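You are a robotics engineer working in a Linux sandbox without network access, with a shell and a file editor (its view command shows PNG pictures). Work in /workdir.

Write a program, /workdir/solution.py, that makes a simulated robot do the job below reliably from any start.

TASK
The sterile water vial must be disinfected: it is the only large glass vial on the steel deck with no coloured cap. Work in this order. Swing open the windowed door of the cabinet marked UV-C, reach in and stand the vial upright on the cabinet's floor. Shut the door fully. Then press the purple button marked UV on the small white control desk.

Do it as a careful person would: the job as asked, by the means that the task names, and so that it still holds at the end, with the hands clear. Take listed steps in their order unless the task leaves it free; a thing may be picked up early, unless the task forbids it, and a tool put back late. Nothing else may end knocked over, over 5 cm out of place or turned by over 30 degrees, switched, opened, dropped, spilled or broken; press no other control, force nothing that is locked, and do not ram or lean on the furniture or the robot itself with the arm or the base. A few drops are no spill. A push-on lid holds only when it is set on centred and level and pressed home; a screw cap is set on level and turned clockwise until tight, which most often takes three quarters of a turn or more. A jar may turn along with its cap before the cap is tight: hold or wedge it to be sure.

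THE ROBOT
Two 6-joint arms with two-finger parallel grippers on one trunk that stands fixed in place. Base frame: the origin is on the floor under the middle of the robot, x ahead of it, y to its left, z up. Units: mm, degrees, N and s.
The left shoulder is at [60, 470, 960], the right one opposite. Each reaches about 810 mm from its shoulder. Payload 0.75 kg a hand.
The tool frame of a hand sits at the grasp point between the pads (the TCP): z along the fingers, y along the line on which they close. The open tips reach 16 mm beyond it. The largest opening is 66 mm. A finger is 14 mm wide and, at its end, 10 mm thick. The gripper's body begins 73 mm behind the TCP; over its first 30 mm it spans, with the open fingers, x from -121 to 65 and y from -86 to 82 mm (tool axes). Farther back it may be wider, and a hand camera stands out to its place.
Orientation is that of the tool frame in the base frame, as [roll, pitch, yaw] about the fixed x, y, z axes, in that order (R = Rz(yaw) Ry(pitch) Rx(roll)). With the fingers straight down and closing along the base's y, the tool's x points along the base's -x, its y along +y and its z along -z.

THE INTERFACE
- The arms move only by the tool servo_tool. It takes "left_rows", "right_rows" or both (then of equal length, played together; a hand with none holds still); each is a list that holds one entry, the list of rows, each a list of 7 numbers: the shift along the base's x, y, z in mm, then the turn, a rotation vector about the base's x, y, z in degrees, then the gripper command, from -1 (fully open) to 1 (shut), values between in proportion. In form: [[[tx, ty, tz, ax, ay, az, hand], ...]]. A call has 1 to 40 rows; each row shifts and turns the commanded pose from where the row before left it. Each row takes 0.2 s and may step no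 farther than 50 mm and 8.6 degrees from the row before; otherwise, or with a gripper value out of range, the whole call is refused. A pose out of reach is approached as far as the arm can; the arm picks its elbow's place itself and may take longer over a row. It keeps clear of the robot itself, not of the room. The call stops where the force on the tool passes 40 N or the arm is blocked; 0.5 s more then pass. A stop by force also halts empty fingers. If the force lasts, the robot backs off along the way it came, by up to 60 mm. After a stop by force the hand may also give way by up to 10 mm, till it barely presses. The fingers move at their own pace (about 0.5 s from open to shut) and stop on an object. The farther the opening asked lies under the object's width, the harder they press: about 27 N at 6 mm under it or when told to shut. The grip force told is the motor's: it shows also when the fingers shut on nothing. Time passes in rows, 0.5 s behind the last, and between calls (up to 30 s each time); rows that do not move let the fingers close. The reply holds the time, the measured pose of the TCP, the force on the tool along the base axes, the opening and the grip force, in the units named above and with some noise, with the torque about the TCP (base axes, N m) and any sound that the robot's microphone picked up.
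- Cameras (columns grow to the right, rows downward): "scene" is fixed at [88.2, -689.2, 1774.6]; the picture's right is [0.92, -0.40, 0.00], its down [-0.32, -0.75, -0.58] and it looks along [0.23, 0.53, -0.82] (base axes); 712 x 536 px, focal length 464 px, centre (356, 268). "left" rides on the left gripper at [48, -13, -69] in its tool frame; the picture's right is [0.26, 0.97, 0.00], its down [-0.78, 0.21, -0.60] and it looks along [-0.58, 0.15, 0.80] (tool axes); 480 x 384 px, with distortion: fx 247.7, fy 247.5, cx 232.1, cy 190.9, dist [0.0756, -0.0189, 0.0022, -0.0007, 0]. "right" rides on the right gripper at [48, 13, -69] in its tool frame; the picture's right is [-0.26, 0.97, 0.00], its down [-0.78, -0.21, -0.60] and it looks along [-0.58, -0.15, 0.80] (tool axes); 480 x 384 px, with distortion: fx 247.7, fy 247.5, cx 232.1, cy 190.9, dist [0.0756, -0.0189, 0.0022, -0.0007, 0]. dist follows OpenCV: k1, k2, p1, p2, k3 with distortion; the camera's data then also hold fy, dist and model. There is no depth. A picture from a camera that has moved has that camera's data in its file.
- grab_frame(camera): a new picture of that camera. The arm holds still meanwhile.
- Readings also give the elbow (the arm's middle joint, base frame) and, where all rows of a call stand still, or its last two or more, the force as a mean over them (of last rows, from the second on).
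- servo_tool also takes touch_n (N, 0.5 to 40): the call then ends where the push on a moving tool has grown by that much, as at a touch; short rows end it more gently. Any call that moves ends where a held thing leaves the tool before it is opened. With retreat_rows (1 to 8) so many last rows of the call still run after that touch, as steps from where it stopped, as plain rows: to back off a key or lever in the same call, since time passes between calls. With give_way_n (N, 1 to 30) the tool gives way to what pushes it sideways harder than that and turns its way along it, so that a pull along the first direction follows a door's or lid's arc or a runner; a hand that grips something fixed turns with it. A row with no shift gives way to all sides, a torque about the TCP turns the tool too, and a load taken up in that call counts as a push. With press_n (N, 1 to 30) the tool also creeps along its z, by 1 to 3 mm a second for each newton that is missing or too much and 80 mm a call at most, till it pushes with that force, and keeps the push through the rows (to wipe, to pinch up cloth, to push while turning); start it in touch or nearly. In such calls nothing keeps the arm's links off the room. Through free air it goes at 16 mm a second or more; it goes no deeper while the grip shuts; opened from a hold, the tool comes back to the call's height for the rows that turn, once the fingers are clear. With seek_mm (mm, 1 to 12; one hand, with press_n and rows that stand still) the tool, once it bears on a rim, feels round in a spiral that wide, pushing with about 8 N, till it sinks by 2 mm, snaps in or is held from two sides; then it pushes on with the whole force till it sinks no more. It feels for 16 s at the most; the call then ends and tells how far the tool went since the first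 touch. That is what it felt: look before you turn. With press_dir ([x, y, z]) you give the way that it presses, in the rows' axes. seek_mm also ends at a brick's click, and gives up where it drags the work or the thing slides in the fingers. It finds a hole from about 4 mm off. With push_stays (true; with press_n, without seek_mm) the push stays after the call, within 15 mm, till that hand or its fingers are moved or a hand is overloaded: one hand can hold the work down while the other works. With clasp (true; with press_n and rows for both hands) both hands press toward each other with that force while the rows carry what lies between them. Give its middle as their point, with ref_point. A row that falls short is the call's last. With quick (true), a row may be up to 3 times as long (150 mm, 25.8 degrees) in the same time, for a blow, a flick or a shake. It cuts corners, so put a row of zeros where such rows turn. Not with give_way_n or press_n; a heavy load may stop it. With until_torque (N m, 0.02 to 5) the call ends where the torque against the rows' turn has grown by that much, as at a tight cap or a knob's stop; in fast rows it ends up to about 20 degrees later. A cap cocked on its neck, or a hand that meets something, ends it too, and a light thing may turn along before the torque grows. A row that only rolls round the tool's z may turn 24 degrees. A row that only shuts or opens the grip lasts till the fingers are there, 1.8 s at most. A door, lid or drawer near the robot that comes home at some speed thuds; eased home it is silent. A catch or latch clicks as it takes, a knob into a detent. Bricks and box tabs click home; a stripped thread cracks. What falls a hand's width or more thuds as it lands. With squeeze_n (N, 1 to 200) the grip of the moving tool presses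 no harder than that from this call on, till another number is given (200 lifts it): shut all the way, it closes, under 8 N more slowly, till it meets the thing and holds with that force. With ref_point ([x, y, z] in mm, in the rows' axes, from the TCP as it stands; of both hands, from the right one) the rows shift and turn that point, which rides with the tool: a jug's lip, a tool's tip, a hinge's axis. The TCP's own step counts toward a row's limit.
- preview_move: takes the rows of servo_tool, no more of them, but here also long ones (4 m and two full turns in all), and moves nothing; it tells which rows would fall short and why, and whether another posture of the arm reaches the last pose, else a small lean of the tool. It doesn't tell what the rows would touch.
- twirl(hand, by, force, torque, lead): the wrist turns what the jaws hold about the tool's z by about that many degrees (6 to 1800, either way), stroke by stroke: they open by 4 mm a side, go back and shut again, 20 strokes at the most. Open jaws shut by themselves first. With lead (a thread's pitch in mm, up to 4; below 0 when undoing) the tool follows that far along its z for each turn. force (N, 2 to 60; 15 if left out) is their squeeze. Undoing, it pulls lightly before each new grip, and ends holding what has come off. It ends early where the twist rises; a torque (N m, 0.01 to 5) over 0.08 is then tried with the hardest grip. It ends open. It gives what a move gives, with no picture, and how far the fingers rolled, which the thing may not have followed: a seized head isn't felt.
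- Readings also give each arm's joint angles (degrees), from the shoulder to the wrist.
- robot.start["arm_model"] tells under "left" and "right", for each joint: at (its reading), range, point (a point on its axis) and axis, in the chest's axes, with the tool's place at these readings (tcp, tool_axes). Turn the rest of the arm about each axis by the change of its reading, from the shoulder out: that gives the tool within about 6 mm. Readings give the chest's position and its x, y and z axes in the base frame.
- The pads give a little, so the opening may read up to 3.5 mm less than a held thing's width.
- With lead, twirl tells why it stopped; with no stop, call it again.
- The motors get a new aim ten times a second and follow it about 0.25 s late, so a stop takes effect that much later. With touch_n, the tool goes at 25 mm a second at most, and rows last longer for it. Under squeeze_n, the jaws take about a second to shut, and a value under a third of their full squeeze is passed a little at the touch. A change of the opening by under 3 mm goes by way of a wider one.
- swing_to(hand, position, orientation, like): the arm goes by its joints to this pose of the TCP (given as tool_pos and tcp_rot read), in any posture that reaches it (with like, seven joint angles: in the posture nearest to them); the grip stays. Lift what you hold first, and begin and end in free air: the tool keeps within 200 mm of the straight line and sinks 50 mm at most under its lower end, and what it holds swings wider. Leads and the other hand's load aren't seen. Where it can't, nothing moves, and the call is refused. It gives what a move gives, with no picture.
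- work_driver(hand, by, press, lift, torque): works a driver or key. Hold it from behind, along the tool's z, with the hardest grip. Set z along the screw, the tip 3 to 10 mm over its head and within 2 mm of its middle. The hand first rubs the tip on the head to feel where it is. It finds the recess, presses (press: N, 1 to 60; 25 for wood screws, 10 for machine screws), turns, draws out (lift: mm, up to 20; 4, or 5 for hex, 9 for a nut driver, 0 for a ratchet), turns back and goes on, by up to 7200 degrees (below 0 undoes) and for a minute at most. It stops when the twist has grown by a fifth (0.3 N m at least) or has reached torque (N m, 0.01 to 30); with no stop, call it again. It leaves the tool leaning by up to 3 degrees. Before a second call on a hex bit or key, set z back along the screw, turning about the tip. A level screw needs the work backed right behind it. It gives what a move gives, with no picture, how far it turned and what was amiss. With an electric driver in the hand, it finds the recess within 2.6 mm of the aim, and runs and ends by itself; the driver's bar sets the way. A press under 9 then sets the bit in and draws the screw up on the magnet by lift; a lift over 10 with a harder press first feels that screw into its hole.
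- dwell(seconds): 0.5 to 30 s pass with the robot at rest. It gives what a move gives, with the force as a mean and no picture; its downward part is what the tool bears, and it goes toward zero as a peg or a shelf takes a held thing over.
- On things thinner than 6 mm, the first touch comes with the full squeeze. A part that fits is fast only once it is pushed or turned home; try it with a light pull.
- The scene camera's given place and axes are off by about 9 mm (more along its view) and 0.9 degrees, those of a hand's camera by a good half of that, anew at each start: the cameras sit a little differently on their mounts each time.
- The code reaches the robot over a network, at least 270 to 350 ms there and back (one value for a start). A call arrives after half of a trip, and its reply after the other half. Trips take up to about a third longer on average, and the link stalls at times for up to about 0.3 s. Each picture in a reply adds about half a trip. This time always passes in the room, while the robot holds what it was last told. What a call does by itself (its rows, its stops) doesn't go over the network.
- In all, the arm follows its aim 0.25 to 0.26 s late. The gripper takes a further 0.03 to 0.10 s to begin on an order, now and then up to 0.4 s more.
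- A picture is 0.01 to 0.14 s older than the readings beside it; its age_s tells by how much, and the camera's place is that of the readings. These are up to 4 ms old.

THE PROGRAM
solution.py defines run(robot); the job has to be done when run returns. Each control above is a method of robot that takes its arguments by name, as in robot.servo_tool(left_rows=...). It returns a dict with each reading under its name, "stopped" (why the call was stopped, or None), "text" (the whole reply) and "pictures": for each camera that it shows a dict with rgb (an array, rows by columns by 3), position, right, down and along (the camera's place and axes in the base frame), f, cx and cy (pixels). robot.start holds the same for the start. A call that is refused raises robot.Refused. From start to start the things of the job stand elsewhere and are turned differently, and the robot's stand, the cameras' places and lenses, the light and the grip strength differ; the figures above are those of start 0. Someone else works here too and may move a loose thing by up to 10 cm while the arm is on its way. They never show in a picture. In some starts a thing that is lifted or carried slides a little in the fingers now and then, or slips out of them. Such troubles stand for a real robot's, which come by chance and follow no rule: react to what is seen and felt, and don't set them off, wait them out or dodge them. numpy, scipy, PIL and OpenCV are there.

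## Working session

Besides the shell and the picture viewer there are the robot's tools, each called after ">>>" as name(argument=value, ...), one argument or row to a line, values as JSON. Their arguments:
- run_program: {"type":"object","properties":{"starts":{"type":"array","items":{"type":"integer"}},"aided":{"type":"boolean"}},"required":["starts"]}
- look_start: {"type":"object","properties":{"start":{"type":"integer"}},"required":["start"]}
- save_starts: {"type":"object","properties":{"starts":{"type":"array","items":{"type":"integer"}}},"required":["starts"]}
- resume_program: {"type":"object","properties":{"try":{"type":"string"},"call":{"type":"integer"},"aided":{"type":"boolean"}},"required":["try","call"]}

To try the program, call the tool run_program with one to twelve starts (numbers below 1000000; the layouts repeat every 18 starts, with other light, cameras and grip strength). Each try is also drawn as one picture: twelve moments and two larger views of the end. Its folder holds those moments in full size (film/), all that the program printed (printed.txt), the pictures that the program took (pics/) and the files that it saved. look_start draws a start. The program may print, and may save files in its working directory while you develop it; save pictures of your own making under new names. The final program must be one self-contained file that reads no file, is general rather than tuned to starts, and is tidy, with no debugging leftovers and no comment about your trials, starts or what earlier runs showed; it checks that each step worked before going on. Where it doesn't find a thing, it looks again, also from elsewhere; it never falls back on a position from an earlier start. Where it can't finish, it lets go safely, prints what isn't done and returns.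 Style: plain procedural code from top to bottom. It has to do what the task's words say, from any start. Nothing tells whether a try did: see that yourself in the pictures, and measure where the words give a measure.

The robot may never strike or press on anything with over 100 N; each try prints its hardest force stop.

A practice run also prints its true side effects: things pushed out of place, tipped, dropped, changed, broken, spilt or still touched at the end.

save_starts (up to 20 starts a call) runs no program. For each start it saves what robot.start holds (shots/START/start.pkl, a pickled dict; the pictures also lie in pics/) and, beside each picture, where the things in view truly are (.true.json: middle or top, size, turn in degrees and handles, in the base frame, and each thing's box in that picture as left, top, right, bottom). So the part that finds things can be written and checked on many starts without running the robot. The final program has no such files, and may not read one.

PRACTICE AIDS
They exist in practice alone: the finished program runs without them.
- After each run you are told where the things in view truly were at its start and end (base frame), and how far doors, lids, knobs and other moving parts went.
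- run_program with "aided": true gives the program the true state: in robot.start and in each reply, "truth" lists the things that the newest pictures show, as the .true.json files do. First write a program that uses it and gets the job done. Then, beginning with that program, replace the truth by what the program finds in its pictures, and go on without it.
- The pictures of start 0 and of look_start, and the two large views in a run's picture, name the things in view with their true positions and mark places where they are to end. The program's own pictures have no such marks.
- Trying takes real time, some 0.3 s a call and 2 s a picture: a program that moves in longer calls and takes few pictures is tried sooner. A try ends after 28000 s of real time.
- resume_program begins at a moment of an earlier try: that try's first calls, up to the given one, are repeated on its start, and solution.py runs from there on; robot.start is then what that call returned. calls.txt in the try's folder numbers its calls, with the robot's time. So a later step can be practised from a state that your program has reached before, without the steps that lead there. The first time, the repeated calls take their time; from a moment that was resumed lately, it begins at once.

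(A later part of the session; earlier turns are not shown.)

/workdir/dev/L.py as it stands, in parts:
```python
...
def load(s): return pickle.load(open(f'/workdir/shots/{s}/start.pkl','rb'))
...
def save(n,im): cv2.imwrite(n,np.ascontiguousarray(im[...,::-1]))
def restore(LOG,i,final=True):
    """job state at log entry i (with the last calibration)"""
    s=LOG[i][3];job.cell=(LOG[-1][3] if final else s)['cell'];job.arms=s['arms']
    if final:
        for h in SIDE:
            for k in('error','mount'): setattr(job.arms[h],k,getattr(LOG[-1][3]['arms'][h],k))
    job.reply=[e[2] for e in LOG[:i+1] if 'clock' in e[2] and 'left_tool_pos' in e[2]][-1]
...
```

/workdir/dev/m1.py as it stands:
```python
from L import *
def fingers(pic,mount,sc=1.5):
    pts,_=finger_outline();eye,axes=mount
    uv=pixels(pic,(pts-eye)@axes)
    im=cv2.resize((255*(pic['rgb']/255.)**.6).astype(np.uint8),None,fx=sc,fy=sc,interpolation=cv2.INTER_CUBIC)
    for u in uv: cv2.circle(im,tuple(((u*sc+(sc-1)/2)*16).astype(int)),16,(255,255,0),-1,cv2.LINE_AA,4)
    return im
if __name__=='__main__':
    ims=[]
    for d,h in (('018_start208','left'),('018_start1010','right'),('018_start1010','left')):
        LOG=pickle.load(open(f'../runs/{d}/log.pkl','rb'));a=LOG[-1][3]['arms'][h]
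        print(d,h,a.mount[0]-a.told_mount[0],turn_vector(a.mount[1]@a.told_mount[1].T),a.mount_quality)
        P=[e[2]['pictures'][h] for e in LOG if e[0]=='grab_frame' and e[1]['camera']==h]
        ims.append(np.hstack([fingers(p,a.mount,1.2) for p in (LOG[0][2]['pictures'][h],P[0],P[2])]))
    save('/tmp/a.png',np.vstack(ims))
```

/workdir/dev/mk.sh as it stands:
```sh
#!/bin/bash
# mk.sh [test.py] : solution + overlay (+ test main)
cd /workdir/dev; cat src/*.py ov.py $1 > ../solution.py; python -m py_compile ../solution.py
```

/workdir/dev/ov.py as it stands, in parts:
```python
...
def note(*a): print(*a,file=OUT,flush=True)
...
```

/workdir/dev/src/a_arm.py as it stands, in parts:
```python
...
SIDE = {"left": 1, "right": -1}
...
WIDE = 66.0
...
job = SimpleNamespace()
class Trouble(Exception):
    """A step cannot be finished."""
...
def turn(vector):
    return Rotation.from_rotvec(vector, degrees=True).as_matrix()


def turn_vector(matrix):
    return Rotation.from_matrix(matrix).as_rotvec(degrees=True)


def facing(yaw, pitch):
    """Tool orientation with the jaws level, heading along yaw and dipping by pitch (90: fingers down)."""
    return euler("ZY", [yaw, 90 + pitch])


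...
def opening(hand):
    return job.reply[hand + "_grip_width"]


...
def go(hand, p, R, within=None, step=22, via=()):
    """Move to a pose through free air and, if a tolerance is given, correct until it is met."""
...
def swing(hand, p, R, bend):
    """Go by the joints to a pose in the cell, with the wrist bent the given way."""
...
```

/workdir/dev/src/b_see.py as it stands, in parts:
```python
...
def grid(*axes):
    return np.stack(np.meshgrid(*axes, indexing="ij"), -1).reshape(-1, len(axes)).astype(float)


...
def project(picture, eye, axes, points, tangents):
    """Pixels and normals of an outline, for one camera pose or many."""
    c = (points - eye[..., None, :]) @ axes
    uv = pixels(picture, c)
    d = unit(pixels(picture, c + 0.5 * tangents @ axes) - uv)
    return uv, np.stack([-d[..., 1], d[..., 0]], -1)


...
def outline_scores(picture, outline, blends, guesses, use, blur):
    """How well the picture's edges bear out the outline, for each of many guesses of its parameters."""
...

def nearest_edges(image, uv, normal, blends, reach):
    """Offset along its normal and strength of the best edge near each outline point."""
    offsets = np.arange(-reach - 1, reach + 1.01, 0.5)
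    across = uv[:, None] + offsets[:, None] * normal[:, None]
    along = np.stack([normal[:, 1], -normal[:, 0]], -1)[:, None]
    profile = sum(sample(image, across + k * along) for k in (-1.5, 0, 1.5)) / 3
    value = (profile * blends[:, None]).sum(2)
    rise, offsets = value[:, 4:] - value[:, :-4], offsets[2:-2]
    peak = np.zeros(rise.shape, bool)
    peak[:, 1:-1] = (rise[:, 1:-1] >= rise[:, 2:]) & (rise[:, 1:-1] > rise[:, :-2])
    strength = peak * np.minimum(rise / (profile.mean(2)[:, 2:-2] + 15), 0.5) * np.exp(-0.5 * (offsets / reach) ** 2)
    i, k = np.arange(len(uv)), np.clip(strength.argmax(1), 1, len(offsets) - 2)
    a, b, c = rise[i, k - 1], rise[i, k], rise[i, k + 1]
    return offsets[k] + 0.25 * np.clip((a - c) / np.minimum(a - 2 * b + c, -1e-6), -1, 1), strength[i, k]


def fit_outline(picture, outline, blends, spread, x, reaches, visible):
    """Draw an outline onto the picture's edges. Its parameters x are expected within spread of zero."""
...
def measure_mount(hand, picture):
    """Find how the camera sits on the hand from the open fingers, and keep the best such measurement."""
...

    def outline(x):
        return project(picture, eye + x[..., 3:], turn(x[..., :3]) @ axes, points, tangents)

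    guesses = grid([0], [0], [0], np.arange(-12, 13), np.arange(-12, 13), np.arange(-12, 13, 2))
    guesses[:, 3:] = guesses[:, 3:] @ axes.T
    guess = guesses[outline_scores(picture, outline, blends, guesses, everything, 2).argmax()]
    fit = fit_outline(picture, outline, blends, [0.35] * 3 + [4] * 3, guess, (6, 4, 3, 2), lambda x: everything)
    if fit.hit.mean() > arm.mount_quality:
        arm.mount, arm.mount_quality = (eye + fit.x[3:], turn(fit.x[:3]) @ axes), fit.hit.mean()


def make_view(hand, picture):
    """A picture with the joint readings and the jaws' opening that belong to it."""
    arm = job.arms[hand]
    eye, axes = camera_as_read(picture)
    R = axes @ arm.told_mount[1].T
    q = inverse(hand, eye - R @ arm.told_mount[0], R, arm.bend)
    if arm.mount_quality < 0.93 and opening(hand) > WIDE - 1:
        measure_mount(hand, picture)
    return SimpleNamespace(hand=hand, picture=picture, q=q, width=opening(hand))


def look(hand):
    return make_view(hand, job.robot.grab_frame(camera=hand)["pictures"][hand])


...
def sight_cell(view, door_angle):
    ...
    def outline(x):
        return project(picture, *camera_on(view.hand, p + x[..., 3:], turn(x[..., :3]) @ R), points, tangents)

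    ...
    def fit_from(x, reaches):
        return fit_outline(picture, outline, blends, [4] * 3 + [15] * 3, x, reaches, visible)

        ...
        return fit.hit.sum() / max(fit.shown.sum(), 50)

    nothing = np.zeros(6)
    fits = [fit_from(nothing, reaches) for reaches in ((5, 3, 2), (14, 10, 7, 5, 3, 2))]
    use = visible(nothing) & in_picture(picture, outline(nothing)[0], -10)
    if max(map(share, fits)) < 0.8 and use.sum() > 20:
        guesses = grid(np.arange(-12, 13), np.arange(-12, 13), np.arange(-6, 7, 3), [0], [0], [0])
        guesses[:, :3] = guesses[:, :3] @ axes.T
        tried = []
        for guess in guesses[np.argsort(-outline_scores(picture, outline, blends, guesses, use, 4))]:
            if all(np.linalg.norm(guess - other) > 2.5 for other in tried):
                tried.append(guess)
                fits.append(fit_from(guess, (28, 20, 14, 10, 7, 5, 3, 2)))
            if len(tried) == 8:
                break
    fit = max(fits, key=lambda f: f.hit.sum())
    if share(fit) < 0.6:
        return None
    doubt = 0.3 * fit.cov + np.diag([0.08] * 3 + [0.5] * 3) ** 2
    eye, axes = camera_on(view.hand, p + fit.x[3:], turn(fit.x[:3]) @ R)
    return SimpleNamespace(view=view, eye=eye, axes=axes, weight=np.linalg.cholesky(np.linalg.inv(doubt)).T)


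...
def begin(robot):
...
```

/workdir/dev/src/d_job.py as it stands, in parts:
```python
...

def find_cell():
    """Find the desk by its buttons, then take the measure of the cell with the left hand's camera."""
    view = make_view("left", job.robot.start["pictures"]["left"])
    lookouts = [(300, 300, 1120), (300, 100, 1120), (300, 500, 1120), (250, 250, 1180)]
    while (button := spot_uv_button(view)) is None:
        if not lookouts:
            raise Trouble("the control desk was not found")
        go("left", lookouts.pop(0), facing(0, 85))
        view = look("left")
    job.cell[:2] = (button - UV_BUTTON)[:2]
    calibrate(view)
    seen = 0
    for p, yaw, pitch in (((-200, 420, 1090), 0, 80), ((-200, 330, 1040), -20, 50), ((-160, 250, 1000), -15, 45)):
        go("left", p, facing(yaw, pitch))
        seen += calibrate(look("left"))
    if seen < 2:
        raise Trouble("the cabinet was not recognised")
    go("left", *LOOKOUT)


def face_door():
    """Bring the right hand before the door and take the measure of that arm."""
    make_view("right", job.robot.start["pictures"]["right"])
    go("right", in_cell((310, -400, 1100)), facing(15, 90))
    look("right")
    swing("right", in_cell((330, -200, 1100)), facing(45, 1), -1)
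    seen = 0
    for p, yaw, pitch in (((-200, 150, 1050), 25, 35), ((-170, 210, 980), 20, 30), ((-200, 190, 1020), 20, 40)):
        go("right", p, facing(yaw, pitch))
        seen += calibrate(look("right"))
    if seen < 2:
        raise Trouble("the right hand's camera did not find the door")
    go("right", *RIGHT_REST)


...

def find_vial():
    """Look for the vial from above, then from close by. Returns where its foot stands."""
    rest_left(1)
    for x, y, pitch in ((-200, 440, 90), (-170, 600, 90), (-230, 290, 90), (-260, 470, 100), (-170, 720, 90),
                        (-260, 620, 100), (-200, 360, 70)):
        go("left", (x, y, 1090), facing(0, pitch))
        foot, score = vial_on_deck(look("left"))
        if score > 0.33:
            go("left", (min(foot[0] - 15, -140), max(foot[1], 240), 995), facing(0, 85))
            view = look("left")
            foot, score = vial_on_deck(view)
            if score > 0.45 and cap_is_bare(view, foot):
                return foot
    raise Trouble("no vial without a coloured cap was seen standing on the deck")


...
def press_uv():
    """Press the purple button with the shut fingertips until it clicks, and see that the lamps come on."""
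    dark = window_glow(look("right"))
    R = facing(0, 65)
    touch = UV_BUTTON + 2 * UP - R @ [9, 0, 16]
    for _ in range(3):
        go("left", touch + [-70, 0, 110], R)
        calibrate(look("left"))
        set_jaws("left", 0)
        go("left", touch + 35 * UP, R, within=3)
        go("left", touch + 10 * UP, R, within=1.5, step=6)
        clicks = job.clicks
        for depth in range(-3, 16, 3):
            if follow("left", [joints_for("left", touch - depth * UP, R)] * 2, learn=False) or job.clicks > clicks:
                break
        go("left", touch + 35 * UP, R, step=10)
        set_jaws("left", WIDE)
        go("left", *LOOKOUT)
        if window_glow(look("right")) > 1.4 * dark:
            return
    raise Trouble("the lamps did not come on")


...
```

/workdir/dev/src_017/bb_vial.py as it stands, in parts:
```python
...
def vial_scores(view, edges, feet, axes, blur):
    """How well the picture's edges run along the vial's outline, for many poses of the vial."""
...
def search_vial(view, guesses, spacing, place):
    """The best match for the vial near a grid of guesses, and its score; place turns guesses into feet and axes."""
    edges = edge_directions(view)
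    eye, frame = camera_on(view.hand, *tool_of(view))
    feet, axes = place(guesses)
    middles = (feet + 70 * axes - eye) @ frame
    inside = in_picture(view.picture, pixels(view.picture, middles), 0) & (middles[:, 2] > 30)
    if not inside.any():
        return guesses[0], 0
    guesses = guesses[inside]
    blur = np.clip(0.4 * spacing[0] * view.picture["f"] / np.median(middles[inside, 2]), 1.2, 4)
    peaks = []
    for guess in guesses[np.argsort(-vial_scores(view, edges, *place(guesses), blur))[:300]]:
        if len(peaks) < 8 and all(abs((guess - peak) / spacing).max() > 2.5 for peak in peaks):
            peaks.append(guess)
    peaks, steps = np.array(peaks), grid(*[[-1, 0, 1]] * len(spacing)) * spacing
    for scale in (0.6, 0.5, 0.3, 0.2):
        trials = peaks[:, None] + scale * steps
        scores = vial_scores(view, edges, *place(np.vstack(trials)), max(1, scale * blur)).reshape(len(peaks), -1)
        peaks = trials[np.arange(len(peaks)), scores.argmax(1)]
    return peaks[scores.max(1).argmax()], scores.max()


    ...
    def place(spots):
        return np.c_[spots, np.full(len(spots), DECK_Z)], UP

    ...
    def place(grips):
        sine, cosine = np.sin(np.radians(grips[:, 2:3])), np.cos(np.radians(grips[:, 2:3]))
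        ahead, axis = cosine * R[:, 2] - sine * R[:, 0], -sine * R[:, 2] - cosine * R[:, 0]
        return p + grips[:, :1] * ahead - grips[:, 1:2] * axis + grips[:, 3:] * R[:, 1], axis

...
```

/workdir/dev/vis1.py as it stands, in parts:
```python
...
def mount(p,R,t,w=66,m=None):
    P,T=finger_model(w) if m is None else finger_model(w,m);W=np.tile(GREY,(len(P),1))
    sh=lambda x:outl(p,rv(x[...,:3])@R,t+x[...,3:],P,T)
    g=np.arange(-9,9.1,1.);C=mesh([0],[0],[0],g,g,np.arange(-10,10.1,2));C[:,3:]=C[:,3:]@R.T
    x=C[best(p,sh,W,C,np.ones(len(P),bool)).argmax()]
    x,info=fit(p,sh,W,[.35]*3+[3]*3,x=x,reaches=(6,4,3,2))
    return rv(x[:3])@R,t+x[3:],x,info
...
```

```bash
cd /workdir/dev; python - <<'E'
s=open('src/b_see.py').read()
a=s.index('    def outline(x):\n        return project(picture, eye + x');b=s.index('def make_view')
s=s[:a]+'''    def outline(x):
        return project(picture, eye + x[..., 3:] @ axes.T, turn(x[..., :3]) @ axes, points, tangents)

    across = np.arange(-18, 19, 1.5)
    guesses = grid([0], [0], [0], across, across, np.arange(-36, 37, 3))
    for guess in best_apart(guesses, outline_scores(picture, outline, blends, guesses, everything, 3), 3.5, 6):
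        fit = fit_outline(picture, outline, blends, [0.35] * 3 + [5, 5, 12], guess, (8, 6, 4, 3, 2), lambda x: everything)
        if fit.hit.mean() > arm.mount_quality:
            arm.mount, arm.mount_quality = (eye + axes @ fit.x[3:], turn(fit.x[:3]) @ axes), fit.hit.mean()


'''+s[b:]
s=s.replace('''def nearest_edges(''','''def best_apart(guesses, scores, gap, count):
    """The best guesses that differ from each other by more than gap."""
    best = []
    for guess in guesses[np.argsort(-scores)[:500]]:
        if len(best) < count and all(np.any(abs(guess - other) > gap) for other in best):
            best.append(guess)
    return np.array(best)


def nearest_edges(''')
a=s.index('        tried = []');b=s.index('    fit = max(fits')
s=s[:a]+'''        for guess in best_apart(guesses, outline_scores(picture, outline, blends, guesses, use, 4), 2, 8):
            fits.append(fit_from(guess, (28, 20, 14, 10, 7, 5, 3, 2)))
'''+s[b:]
open('src/b_see.py','w').write(s)
s=open('src/bb_vial.py').read()
a=s.index('    peaks = []');b=s.index('    for scale in (0.6')
s=s[:a]+'''    peaks = best_apart(guesses, vial_scores(view, edges, *place(guesses), blur), 2.5 * spacing, 8)
    steps = grid(*[[-1, 0, 1]] * len(spacing)) * spacing
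'''+s[b:]
open('src/bb_vial.py','w').write(s)
E
cat > m2.py <<'E'
from L import *
from types import SimpleNamespace as N
X=[]
for s in sorted(int(d.split('/')[-1]) for d in glob.glob('../shots/*')):
    st=load(s);begin(N(start=st));o=f'{s:5d}'
    for h in SIDE:
        a=job.arms[h];t=time.time();measure_mount(h,st['pictures'][h]);d=(a.mount[0]-a.told_mount[0])@a.told_mount[1]
        o+=f' | {d} {turn_vector(a.mount[1]@a.told_mount[1].T)} {a.mount_quality:.2f}';X.append([*d,a.mount_quality])
    if s>35 or min(X[-1][3],X[-2][3])<.9: print(o,f'{time.time()-t:.1f}s')
X=np.array(X);print(X.std(0),X.min(0),X.max(0),np.sort(X[:,3])[:20]*100)
E
python m2.py
```

```text
    0 | [-0.5 -2.5  7.9] [-0.   0.1  0.1] 0.81 | [-2.1  2.   6.2] [-0.1  0.2  0.3] 0.96 0.2s
    1 | [-2.   3.4 -2.5] [ 0.2 -0.1 -0.4] 0.89 | [-1.8  1.4  0.7] [-0.4 -0.   0.4] 0.97 0.2s
    3 | [0. 0. 0.] [0. 0. 0.] 0.60 | [-0.5 -1.9  2.4] [-0.3  0.1  0.3] 0.97 0.2s
    4 | [-5.4  5.4  1.7] [-0.  -0.1  0.4] 0.96 | [ 3.7 -1.2 -3.1] [-0.4 -0.1  0.5] 0.74 0.2s
    8 | [6.9 2.8 2. ] [-0.  -0.  -0.2] 0.89 | [ 2.1 -1.4 -2.3] [ 0.   0.  -0.1] 0.79 0.2s
    9 | [ 2.6 -2.2 -2.6] [ 0.3  0.  -0.5] 0.93 | [-2.7  1.7  9.8] [-0.5 -0.   0.8] 0.89 0.2s
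   13 | [ 5.  -0.1 10.8] [-0.1 -0.1  0. ] 0.87 | [-0.5 -1.8  2.4] [-0.2  0.   0.2] 0.81 0.2s
   14 | [-5.1  0.6  0.3] [ 0.2 -0.1 -0.1] 0.93 | [-1.1 -0.8 -0.5] [ 0.2 -0.1 -0.3] 0.87 0.2s
   16 | [-2.2 -3.  -8.6] [ 0.2  0.1 -0.2] 0.84 | [-3.1 -0.8  3.1] [-0.1  0.   0.1] 0.83 0.2s
   18 | [-2.1  3.1 -2.6] [ 0.2 -0.1 -0.2] 0.86 | [-2.7 -4.8  3.7] [ 0.3  0.1 -0.2] 0.97 0.2s
   21 | [ 4.1 -0.8  2.9] [-0.1 -0.   0. ] 0.81 | [-0.4 -7.3 -3. ] [-0.2  0.1  0.3] 1.00 0.2s
   22 | [-6.5 -0.4  8.9] [ 0.  -0.1 -0.1] 0.94 | [-0.4 -0.7 -0.8] [-0.1 -0.1  0.1] 0.61 0.2s
   23 | [ 0.4 -5.1  6.1] [ 0.2  0.  -0.1] 0.83 | [ 2.  -0.4 12.2] [-0.2 -0.  -0. ] 0.97 0.2s
   24 | [-1.7 -1.   0.9] [ 0.1  0.  -0.1] 0.87 | [ 2.7  1.3 -0.9] [-0.1 -0.1 -0.2] 0.99 0.2s
   25 | [ 3.9 -4.2  1.7] [ 0.   0.1 -0.2] 0.87 | [ 0.1 -1.3 -4.1] [ 0.1 -0.1 -0.2] 0.83 0.2s
   26 | [ 4.1 -4.3  3.3] [ 0.   0.1 -0.1] 0.84 | [ 3.3 -2.3 15.6] [-0.6 -0.1  0.6] 0.97 0.2s
   28 | [-2.4  0.1  8.2] [ 0.2 -0.2 -0.3] 0.90 | [-6.2 -0.4 -1.7] [ 0.2  0.  -0.1] 0.87 0.2s
   30 | [-1.   0.7 -4.3] [ 0.2 -0.  -0.2] 0.87 | [-2.2 -3.  -0.6] [ 0.3  0.1 -0.4] 0.97 0.2s
   31 | [ 2.7 -4.4 -2.9] [ 0.2 -0.  -0.4] 0.96 | [ -1.1  -0.1 -10.4] [-0.1 -0.1  0.1] 0.69 0.2s
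  208 | [ 2.7 -3.7 23.2] [-0.   0.1 -0.1] 0.81 | [-3.  -1.3 -2.1] [-0.2 -0.   0.2] 0.99 0.2s
  501 | [-0.4 -0.7 11.8] [-0.1  0.   0.2] 0.91 | [-1.8 -0.5 -1.4] [-0.4 -0.   0.5] 0.93 0.2s
  502 | [0. 0. 0.] [0. 0. 0.] 0.60 | [0. 0. 0.] [0. 0. 0.] 0.60 0.2s
  503 | [ 7.3 -0.6 -4.3] [-0.   0.1 -0.1] 0.96 | [-3.2 -2.6  3.2] [-0.2 -0.   0.3] 0.99 0.2s
  504 | [5.2 2.7 9.1] [-0.2 -0.2  0.3] 0.86 | [-1.6 -1.5 -7.8] [-0.1 -0.   0.2] 0.99 0.2s
  505 | [-1.7  1.1 -5.3] [ 0.1  0.  -0. ] 0.99 | [-3.1 -0.9 -5.1] [-0.  -0.  -0.1] 0.99 0.2s
  506 | [ -4.1 -11.   -4.8] [ 0.1  0.1 -0. ] 0.74 | [-2.8 -0.1  0.7] [ 0.1 -0.  -0.1] 0.97 0.2s
  507 | [-3.2 -3.2  6.1] [ 0.2 -0.  -0.1] 0.96 | [2.2 3.3 6.9] [-0.1  0.  -0.1] 0.97 0.2s
  508 | [4.9 0.4 2.3] [ 0.2  0.  -0.2] 0.99 | [-0.9  2.   0.2] [-0.1 -0.  -0. ] 0.94 0.2s
  509 | [ 2.1 -1.6  0.4] [-0.  -0.1  0. ] 0.94 | [-0.4 -2.8  0.4] [ 0.   0.  -0.1] 0.97 0.2s
  510 | [-6.5 -1.4  4.3] [ 0.1 -0.   0.1] 0.86 | [ 2.4 -6.6  0.1] [-0.4  0.1  0.4] 0.99 0.2s
  511 | [-5.  -2.3 -4.7] [ 0.1 -0.  -0. ] 0.87 | [ 4.3 -4.9  9. ] [-0.4 -0.   0.3] 0.99 0.2s
  512 | [ 2.9 -0.1  2.9] [ 0.  -0.  -0.1] 0.84 | [-2.8 -5.3 -6.1] [-0.2  0.1  0.2] 0.99 0.2s
  513 | [-1.2  0.8  1.7] [ 0.1  0.  -0. ] 0.94 | [-5.4 -3.7 -6.2] [-0.1  0.1  0.2] 0.97 0.2s
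  514 | [  0.8  -6.3 -10.4] [-0.1  0.1  0. ] 0.74 | [ 0.8 -3.3  7.5] [-0.3  0.1  0.4] 0.87 0.2s
  515 | [ 2.5 -1.   9.7] [ 0.  -0.  -0.1] 0.99 | [-1.5  2.4 -0.1] [-0.1 -0.   0. ] 0.94 0.2s
  516 | [-1.8 -1.7  6.4] [ 0.1  0.1 -0. ] 0.93 | [ 4.6 -4.8  5.1] [-0.3 -0.   0.1] 0.97 0.2s
  517 | [ 2.1  4.5 -1.8] [ 0.  -0.1 -0.1] 0.96 | [ 2.1 -5.1  2. ] [-0.   0.1  0. ] 0.79 0.2s
  518 | [ 1.1 -1.  -2.1] [-0.1 -0.1 -0. ] 0.97 | [ 2.7 -1.8  2.6] [-0.3  0.   0.3] 0.96 0.2s
 1010 | [ 1.5 -5.5  2.2] [-0.2  0.1  0.3] 0.84 | [ 0.6  2.5 22.1] [-0.4 -0.   0.2] 0.87 0.2s
 7001 | [ 8.5 -2.9 -1.4] [-0.3  0.   0.1] 0.90 | [-2.4  1.1 -6.8] [-0. -0. -0.] 0.97 0.2s
 7002 | [-0.2 -0.3  4.4] [0. 0. 0.] 0.83 | [-0.6 -0.8 -2.3] [-0.2  0.1  0.2] 0.99 0.2s
 7003 | [-2.3 -1.  12.9] [-0.1 -0.   0.3] 0.64 | [-2.6 -0.   9. ] [ 0.2 -0.1 -0.4] 0.97 0.2s
 7004 | [-1.1 -5.4  2.4] [ 0.5  0.  -0.6] 0.87 | [ 2.9 -5.2  0.5] [-0.5  0.1  0.5] 0.99 0.2s
 7005 | [0. 0. 0.] [0. 0. 0.] 0.60 | [-3.3  6.3  3.2] [ 0.  -0.2  0.2] 0.99 0.2s
 7006 | [ -3.6  -1.1 -11.4] [ 0.3 -0.  -0.3] 0.99 | [-2.6  1.1 -2.9] [-0.  -0.1  0.1] 0.80 0.2s
 7007 | [ 3.4 -5.9 -0.5] [ 0.1  0.1 -0.3] 0.96 | [ 0.6 -2.8  4.7] [-0.2  0.1  0.1] 0.99 0.2s
 7008 | [ 0.3 -1.3 -7.3] [ 0.1 -0.  -0.1] 0.84 | [-0.8 -1.  -3.9] [-0.2  0.   0.2] 0.97 0.2s
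 7009 | [4.2 0.7 9.1] [-0.1 -0.1  0.1] 0.87 | [ 2.9 -8.3  4.4] [-0.3  0.1  0.2] 0.99 0.2s
 7010 | [-1.2  2.4 13.7] [-0.1 -0.   0.3] 0.93 | [ 3.6 -2.2 -0.5] [-0.1 -0.  -0.1] 0.99 0.2s
 7011 | [ 2.8 -2.2  3.6] [ 0.1 -0.1 -0.2] 0.99 | [-2.2  1.5 12.3] [ 0.1 -0.1 -0. ] 0.99 0.2s
 7012 | [ 7.1 -2.4 -5.7] [-0.1  0.2 -0.1] 0.86 | [ 0.4 -3.3 10.3] [-0.1 -0.  -0.2] 0.99 0.2s
 7013 | [-5.8 -1.2 -2.5] [ 0.3 -0.1 -0.2] 0.91 | [ 1.4 -0.4 -3.8] [-0.3 -0.   0.2] 0.96 0.2s
 7014 | [-0.5 -4.5 -5. ] [ 0.1  0.1 -0.2] 0.86 | [-3.1 -1.8  2.4] [-0.4 -0.   0.5] 0.97 0.2s
 7015 | [ 0.9 -1.8 12. ] [-0.1 -0.2  0.1] 0.91 | [4.9 0.7 2.3] [-0.3 -0.1  0.3] 0.76 0.2s
 7016 | [ 3.8 -5.6  4.4] [ 0.2  0.2 -0.3] 0.99 | [-7.1 -0.2 -2.1] [-0.4  0.   0.6] 1.00 0.2s
 7017 | [ 1.5 -4.1  9.5] [-0.1  0.   0.2] 0.97 | [-4.4 -0.1 -4.6] [-0.1  0.   0.2] 0.99 0.2s
 7018 | [ 3.1  0.3 -3.7] [-0.  0.  0.] 0.89 | [3.7 0.6 3.2] [-0.2  0.   0.2] 0.94 0.2s
 7019 | [-1.8 -2.3  5.1] [-0.1  0.   0.2] 0.90 | [ 4.5 -5.   1.5] [-0.2  0.   0. ] 0.99 0.2s
 7020 | [ 2.  -4.6 -0.6] [ 0.2 -0.  -0.3] 0.87 | [-0.6 -1.7  5.2] [-0.2  0.1  0.1] 0.99 0.2s
[3.1 2.9 6.2 0.1] [ -8.1 -11.  -11.4   0.6] [ 8.5  6.3 23.2  1. ] [60.  60.  60.  60.  61.4 64.3 68.6 74.3 74.3 74.3 75.7 78.6 78.6 80.  81.4 81.4 81.4 81.4 82.9 82.9]
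```

```bash
cd /workdir/dev; cat > m3.py <<'E'
from L import *
from m1 import fingers
import L
from types import SimpleNamespace as N
ims=[]
for s,h in ((3,'left'),(502,'left'),(502,'right'),(7005,'left'),(22,'right'),(7003,'left')):
    st=load(s);begin(N(start=st));a=job.arms[h];a.mount_quality=0;measure_mount(h,st['pictures'][h])
    print(s,h,(a.mount[0]-a.told_mount[0])@a.told_mount[1],a.mount_quality,st[h+'_grip_width'])
    ims.append(fingers(st['pictures'][h],a.mount,1.2))
save('/tmp/a.png',np.vstack([np.hstack(ims[:3]),np.hstack(ims[3:])]))
E
python m3.py
```

```text
3 left [  1.8   5.8 -11. ] 0.6 65.9
502 left [ 3.3 -8.2  5. ] 0.5142857142857142 66.1
502 right [-4.5 -1.7 -2.8] 0.5285714285714286 66.1
7005 left [ 3.5 -0.7 -2.6] 0.6 66.1
22 right [-0.4 -0.7 -0.8] 0.6142857142857143 66.0
7003 left [-2.3 -1.  12.9] 0.6428571428571429 65.9
```

View /tmp/a.png

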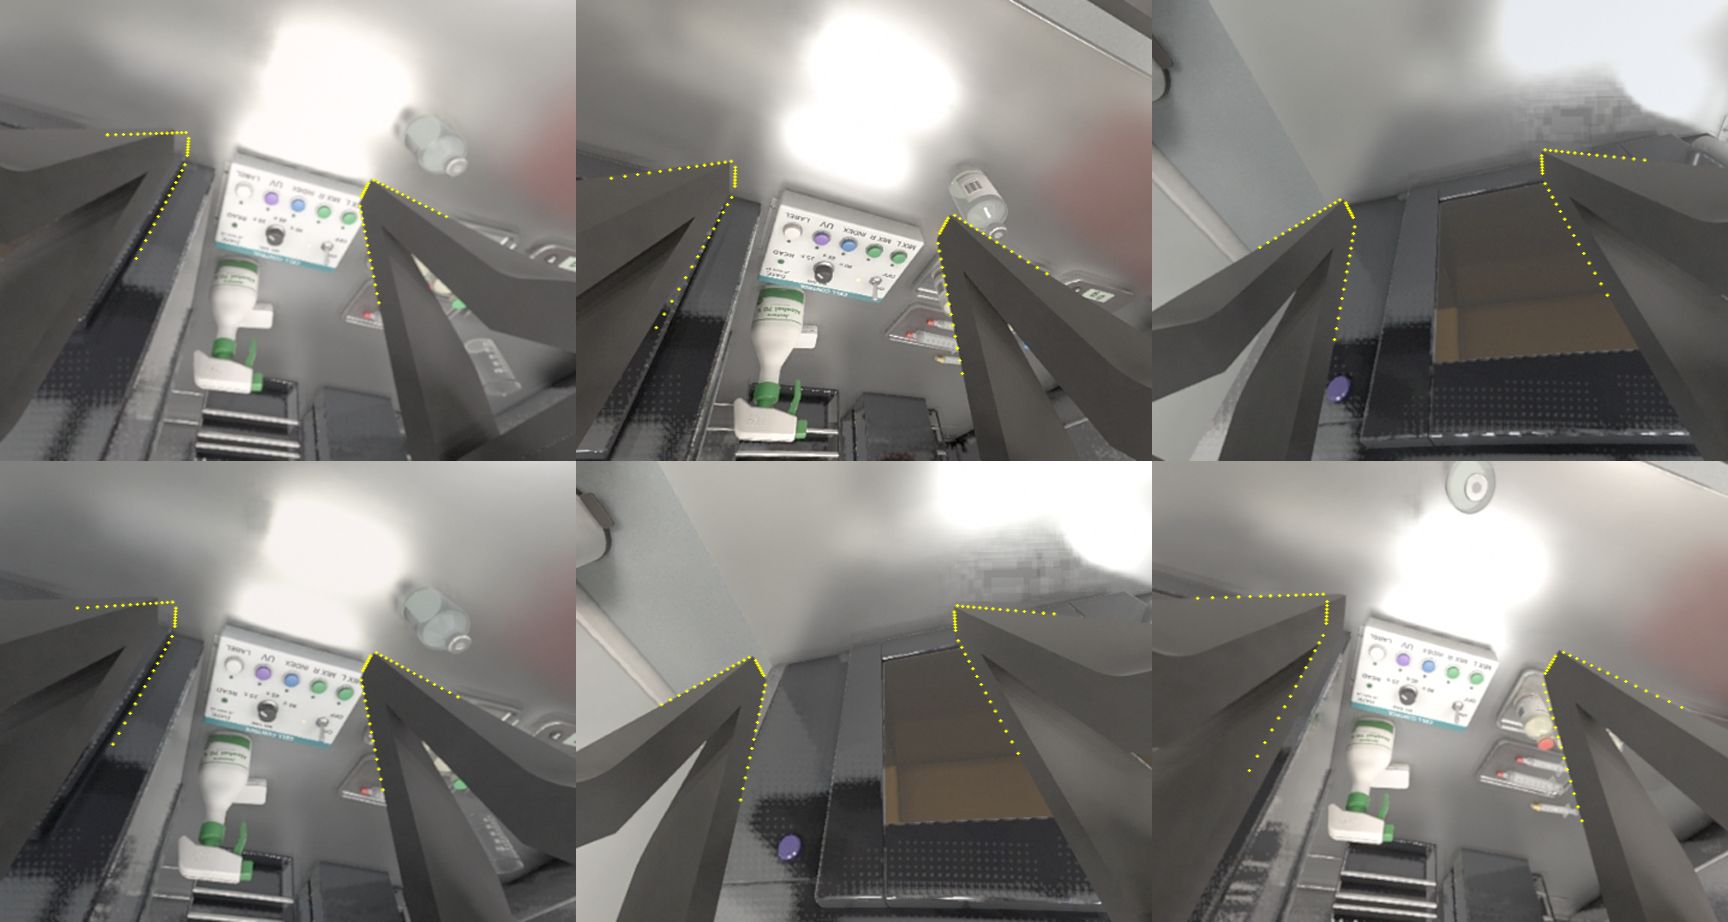

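```bash
cd /workdir/dev; cat > m4.py <<'E'
from L import *
for d in sorted(glob.glob('../runs/01[78]*')):
    LOG=pickle.load(open(d+'/log.pkl','rb'));o={h:[] for h in SIDE};n=0
    for i,e in enumerate(LOG):
        if e[0]!='grab_frame': continue
        h=e[1]['camera'];tag=e[3]['tag']
        if not('find_vial' in tag or 'face_door' in tag or 'find_cell' in tag) or len(o[h])>=(5 if h=='left' else 2): continue
        restore(LOG,i);a=job.arms[h];a.mount_quality=0;measure_mount(h,e[2]['pictures'][h])
        o[h].append(f'{(a.mount[0]-a.told_mount[0])@a.told_mount[1]} {a.mount_quality:.2f}')
    print(d[8:],' '.join(o['left']).replace('  ',' '),'||',' '.join(o['right']))
E
python m4.py
```

```text
017_start10 [ 1.4 -1.7 2.3] 0.74 [ 3.4 -2.8 9.4] 0.64 [ 3.7 -8.1 14.7] 0.43 [ 1.5 -1.6 2.2] 1.00 [ 1.4 -1.7 2.2] 0.99 || [-3.   1.6 -5.2] 0.99 [-19.1 -13.2 -10.7] 0.46
017_start11 [ -2.3  0.4 -11.4] 0.64 [ 0.3 -0.9 -3. ] 0.59 [ 0.5 -5.5 1.9] 0.43 [-1.4 -0. -8.7] 1.00 [-1.4 -0. -8.8] 0.91 || [-2.3  0.9  7.5] 0.94 [ 1.6 -4.6 17.6] 0.44
017_start15 [-1.8 -1.6 -7.7] 0.71 [ 1.8 -3.  5.3] 0.61 [ 2.3 -7.  9.2] 0.43 [-0.2 -2.1 -1.3] 0.90 [-0.2 -2.1 -1.3] 0.93 || [-0.8  4.4  1.1] 1.00 [-17.5 -12.7  -0.7] 0.46
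017_start5 [ 1.3 0.9 10.7] 0.79 [ 3.4 -0.4 18. ] 0.56 [ 3.8 -5.8 23.1] 0.43 [ 1.4 0.9 10.6] 0.97 [ 1.5 0.9 10.7] 0.99 || [ 0.3 -5.6  0.7] 0.99 [  2.6 -11.5  14.6] 0.56
017_start7 [-3.1 2.3 -2.3] 0.73 [ 0.6 -0.  8.5] 0.66 [ 0.9 -5.1 13.6] 0.43 [-1.3 0.9 2.3] 0.96 [-1.3 0.9 2.4] 0.99 || [-8.   3.3  5.6] 0.84 [-6.9 -3.3 24.3] 0.56
017_start8 [6.8 2.8 1.9] 0.84 [8.9 1.3 9.9] 0.64 [ 9.3 -5.1 16.1] 0.43 [6.8 2.8 1.9] 1.00 [6.9 2.8 1.9] 0.99 || [ 2.  -1.4 -2.1] 0.94 [ 0.7  1.4 -9.2] 0.54
018_start1010 [-1.2 -4.2 -7.4] 0.70 [ 3.2 -5.8 8.3] 0.60 [ 3.3 -8.7 11.4] 0.47 [ 1.5 -5.5 2.2] 1.00 [ 1.6 -5.5 2.2] 0.99 || [ 0.7  2.4 22.2] 0.90 [ 4.6 -0.4 31.5] 0.41
018_start107 [ 2.8 1.7 -2.7] 0.80 [4.6 0.7 4.2] 0.67 [ 5.2 -5.4 10.2] 0.43 [ 2.8 1.7 -2.7] 1.00 [ 2.9 1.7 -2.7] 1.00 || [ 0.1  0.  11.4] 1.00 [-16.8 -12.9  -7.7] 0.40
018_start17 [ 1. -2.1 1.9] 0.71 [ 3.2 -3.2 8.6] 0.59 [ 3.6 -7.3 12.6] 0.41 [ 1.1 -2.1 1.9] 0.96 [ 1.2 -2.2 2. ] 1.00 || [ 1.1 -2.1 14.5] 1.00 [-16.1 -13.9  -7.5] 0.43
018_start2011 [4.4 2.8 6.2] 0.77 [-14.6  5. -31.1] 0.51 [ 8.6 -6.1 24.9] 0.37 [ 6.  1.4 10.9] 0.86 [ 6.  1.4 10.9] 0.83 || [-1.4 -0.7 10.4] 0.90 [ 1.8 -2.8 19.6] 0.49
018_start208 [ 0.7 -2.8 16.7] 0.64 [-17.9  0.3 -30.4] 0.39 [-4.4 -0.1 0.1] 0.34 [ 2.7 -3.7 23.1] 0.86 [ 2.7 -3.7 23.2] 0.86 || [-3.  -1.3 -2.1] 0.97 [-0.3 -6.9 11. ] 0.51
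018_start30012 [ 2.4 1. -5.5] 0.67 [ 2.4 1. -5.5] 0.64 [ 2.8 -3.6 -0.8] 0.41 [ 0.4  2.5 -12.9] 0.93 [ 0.6  2.5 -12.7] 1.00 || [-1.1  0.6  5. ] 1.00 [ 4.4 -4.4 10.4] 0.47
018_start309 [-2.1 -1.2 -4.1] 0.69 [ 1.7 -3.1 8.3] 0.61 [ 2.1 -8. 13.2] 0.40 [-0.8 -1.2 0.9] 0.87 [-0.7 -1.2 1. ] 0.97 || [-1.7 -1.8  1.1] 0.99 [-0.4 -7.7 19.6] 0.69
018_start400013 [3.1 3. 1.7] 0.87 [ 2.2 3.3 -2.4] 0.60 [ 5.8 -4.5 14.9] 0.44 [3.1 2.9 1.7] 1.00 [3.2 2.9 1.8] 0.99 || [-2.5 -0.3  6.3] 1.00 [-17.6 -13.3  -8.6] 0.46
```

```bash
cd /workdir/dev; python - <<'E'
s=open('src/b_see.py').read()
s=s.replace('''    if arm.mount_quality < 0.93 and opening(hand) > WIDE - 1:
        measure_mount(hand, picture)
''','')
s=s.replace('''def make_view(''','''def know_camera(hand):
    """Hold the open fingers before one background after another until they show how the camera sits."""
    arm = job.arms[hand]
    measure_mount(hand, job.robot.start["pictures"][hand])
    for x, y, pitch in ((280, 520, 100), (280, 640, 105), (300, 400, 110)):
        if arm.mount_quality > 0.92:
            return
        go(hand, (x, y * SIDE[hand], 1100), facing(0, pitch))
        measure_mount(hand, look(hand).picture)
    if arm.mount_quality < 0.8:
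        raise Trouble(f"the {hand} camera does not show the fingers clearly")


def make_view(''')
open('src/b_see.py','w').write(s)
s=open('src/d_job.py').read()
s=s.replace('''    view = make_view("left", job.robot.start["pictures"]["left"])
''','''    know_camera("left")
    know_camera("right")
    view = make_view("left", job.robot.start["pictures"]["left"])
''')
s=s.replace('''    make_view("right", job.robot.start["pictures"]["right"])
''','')
s=s.replace('''    look("right")
    swing(''','''    swing(''')
s=s.replace("within=1.5, step=6","within=2.5, step=6")
open('src/d_job.py','w').write(s)
s=open('ov.py').read()
s+='''
_kc=know_camera
def know_camera(h):
    _kc(h);a=job.arms[h];note('  > mount',h[0],(a.mount[0]-a.told_mount[0])@a.told_mount[1],round(a.mount_quality,2),len(LOG))
'''
open('ov.py','w').write(s)
E
./mk.sh
```

```text
(no output)
```

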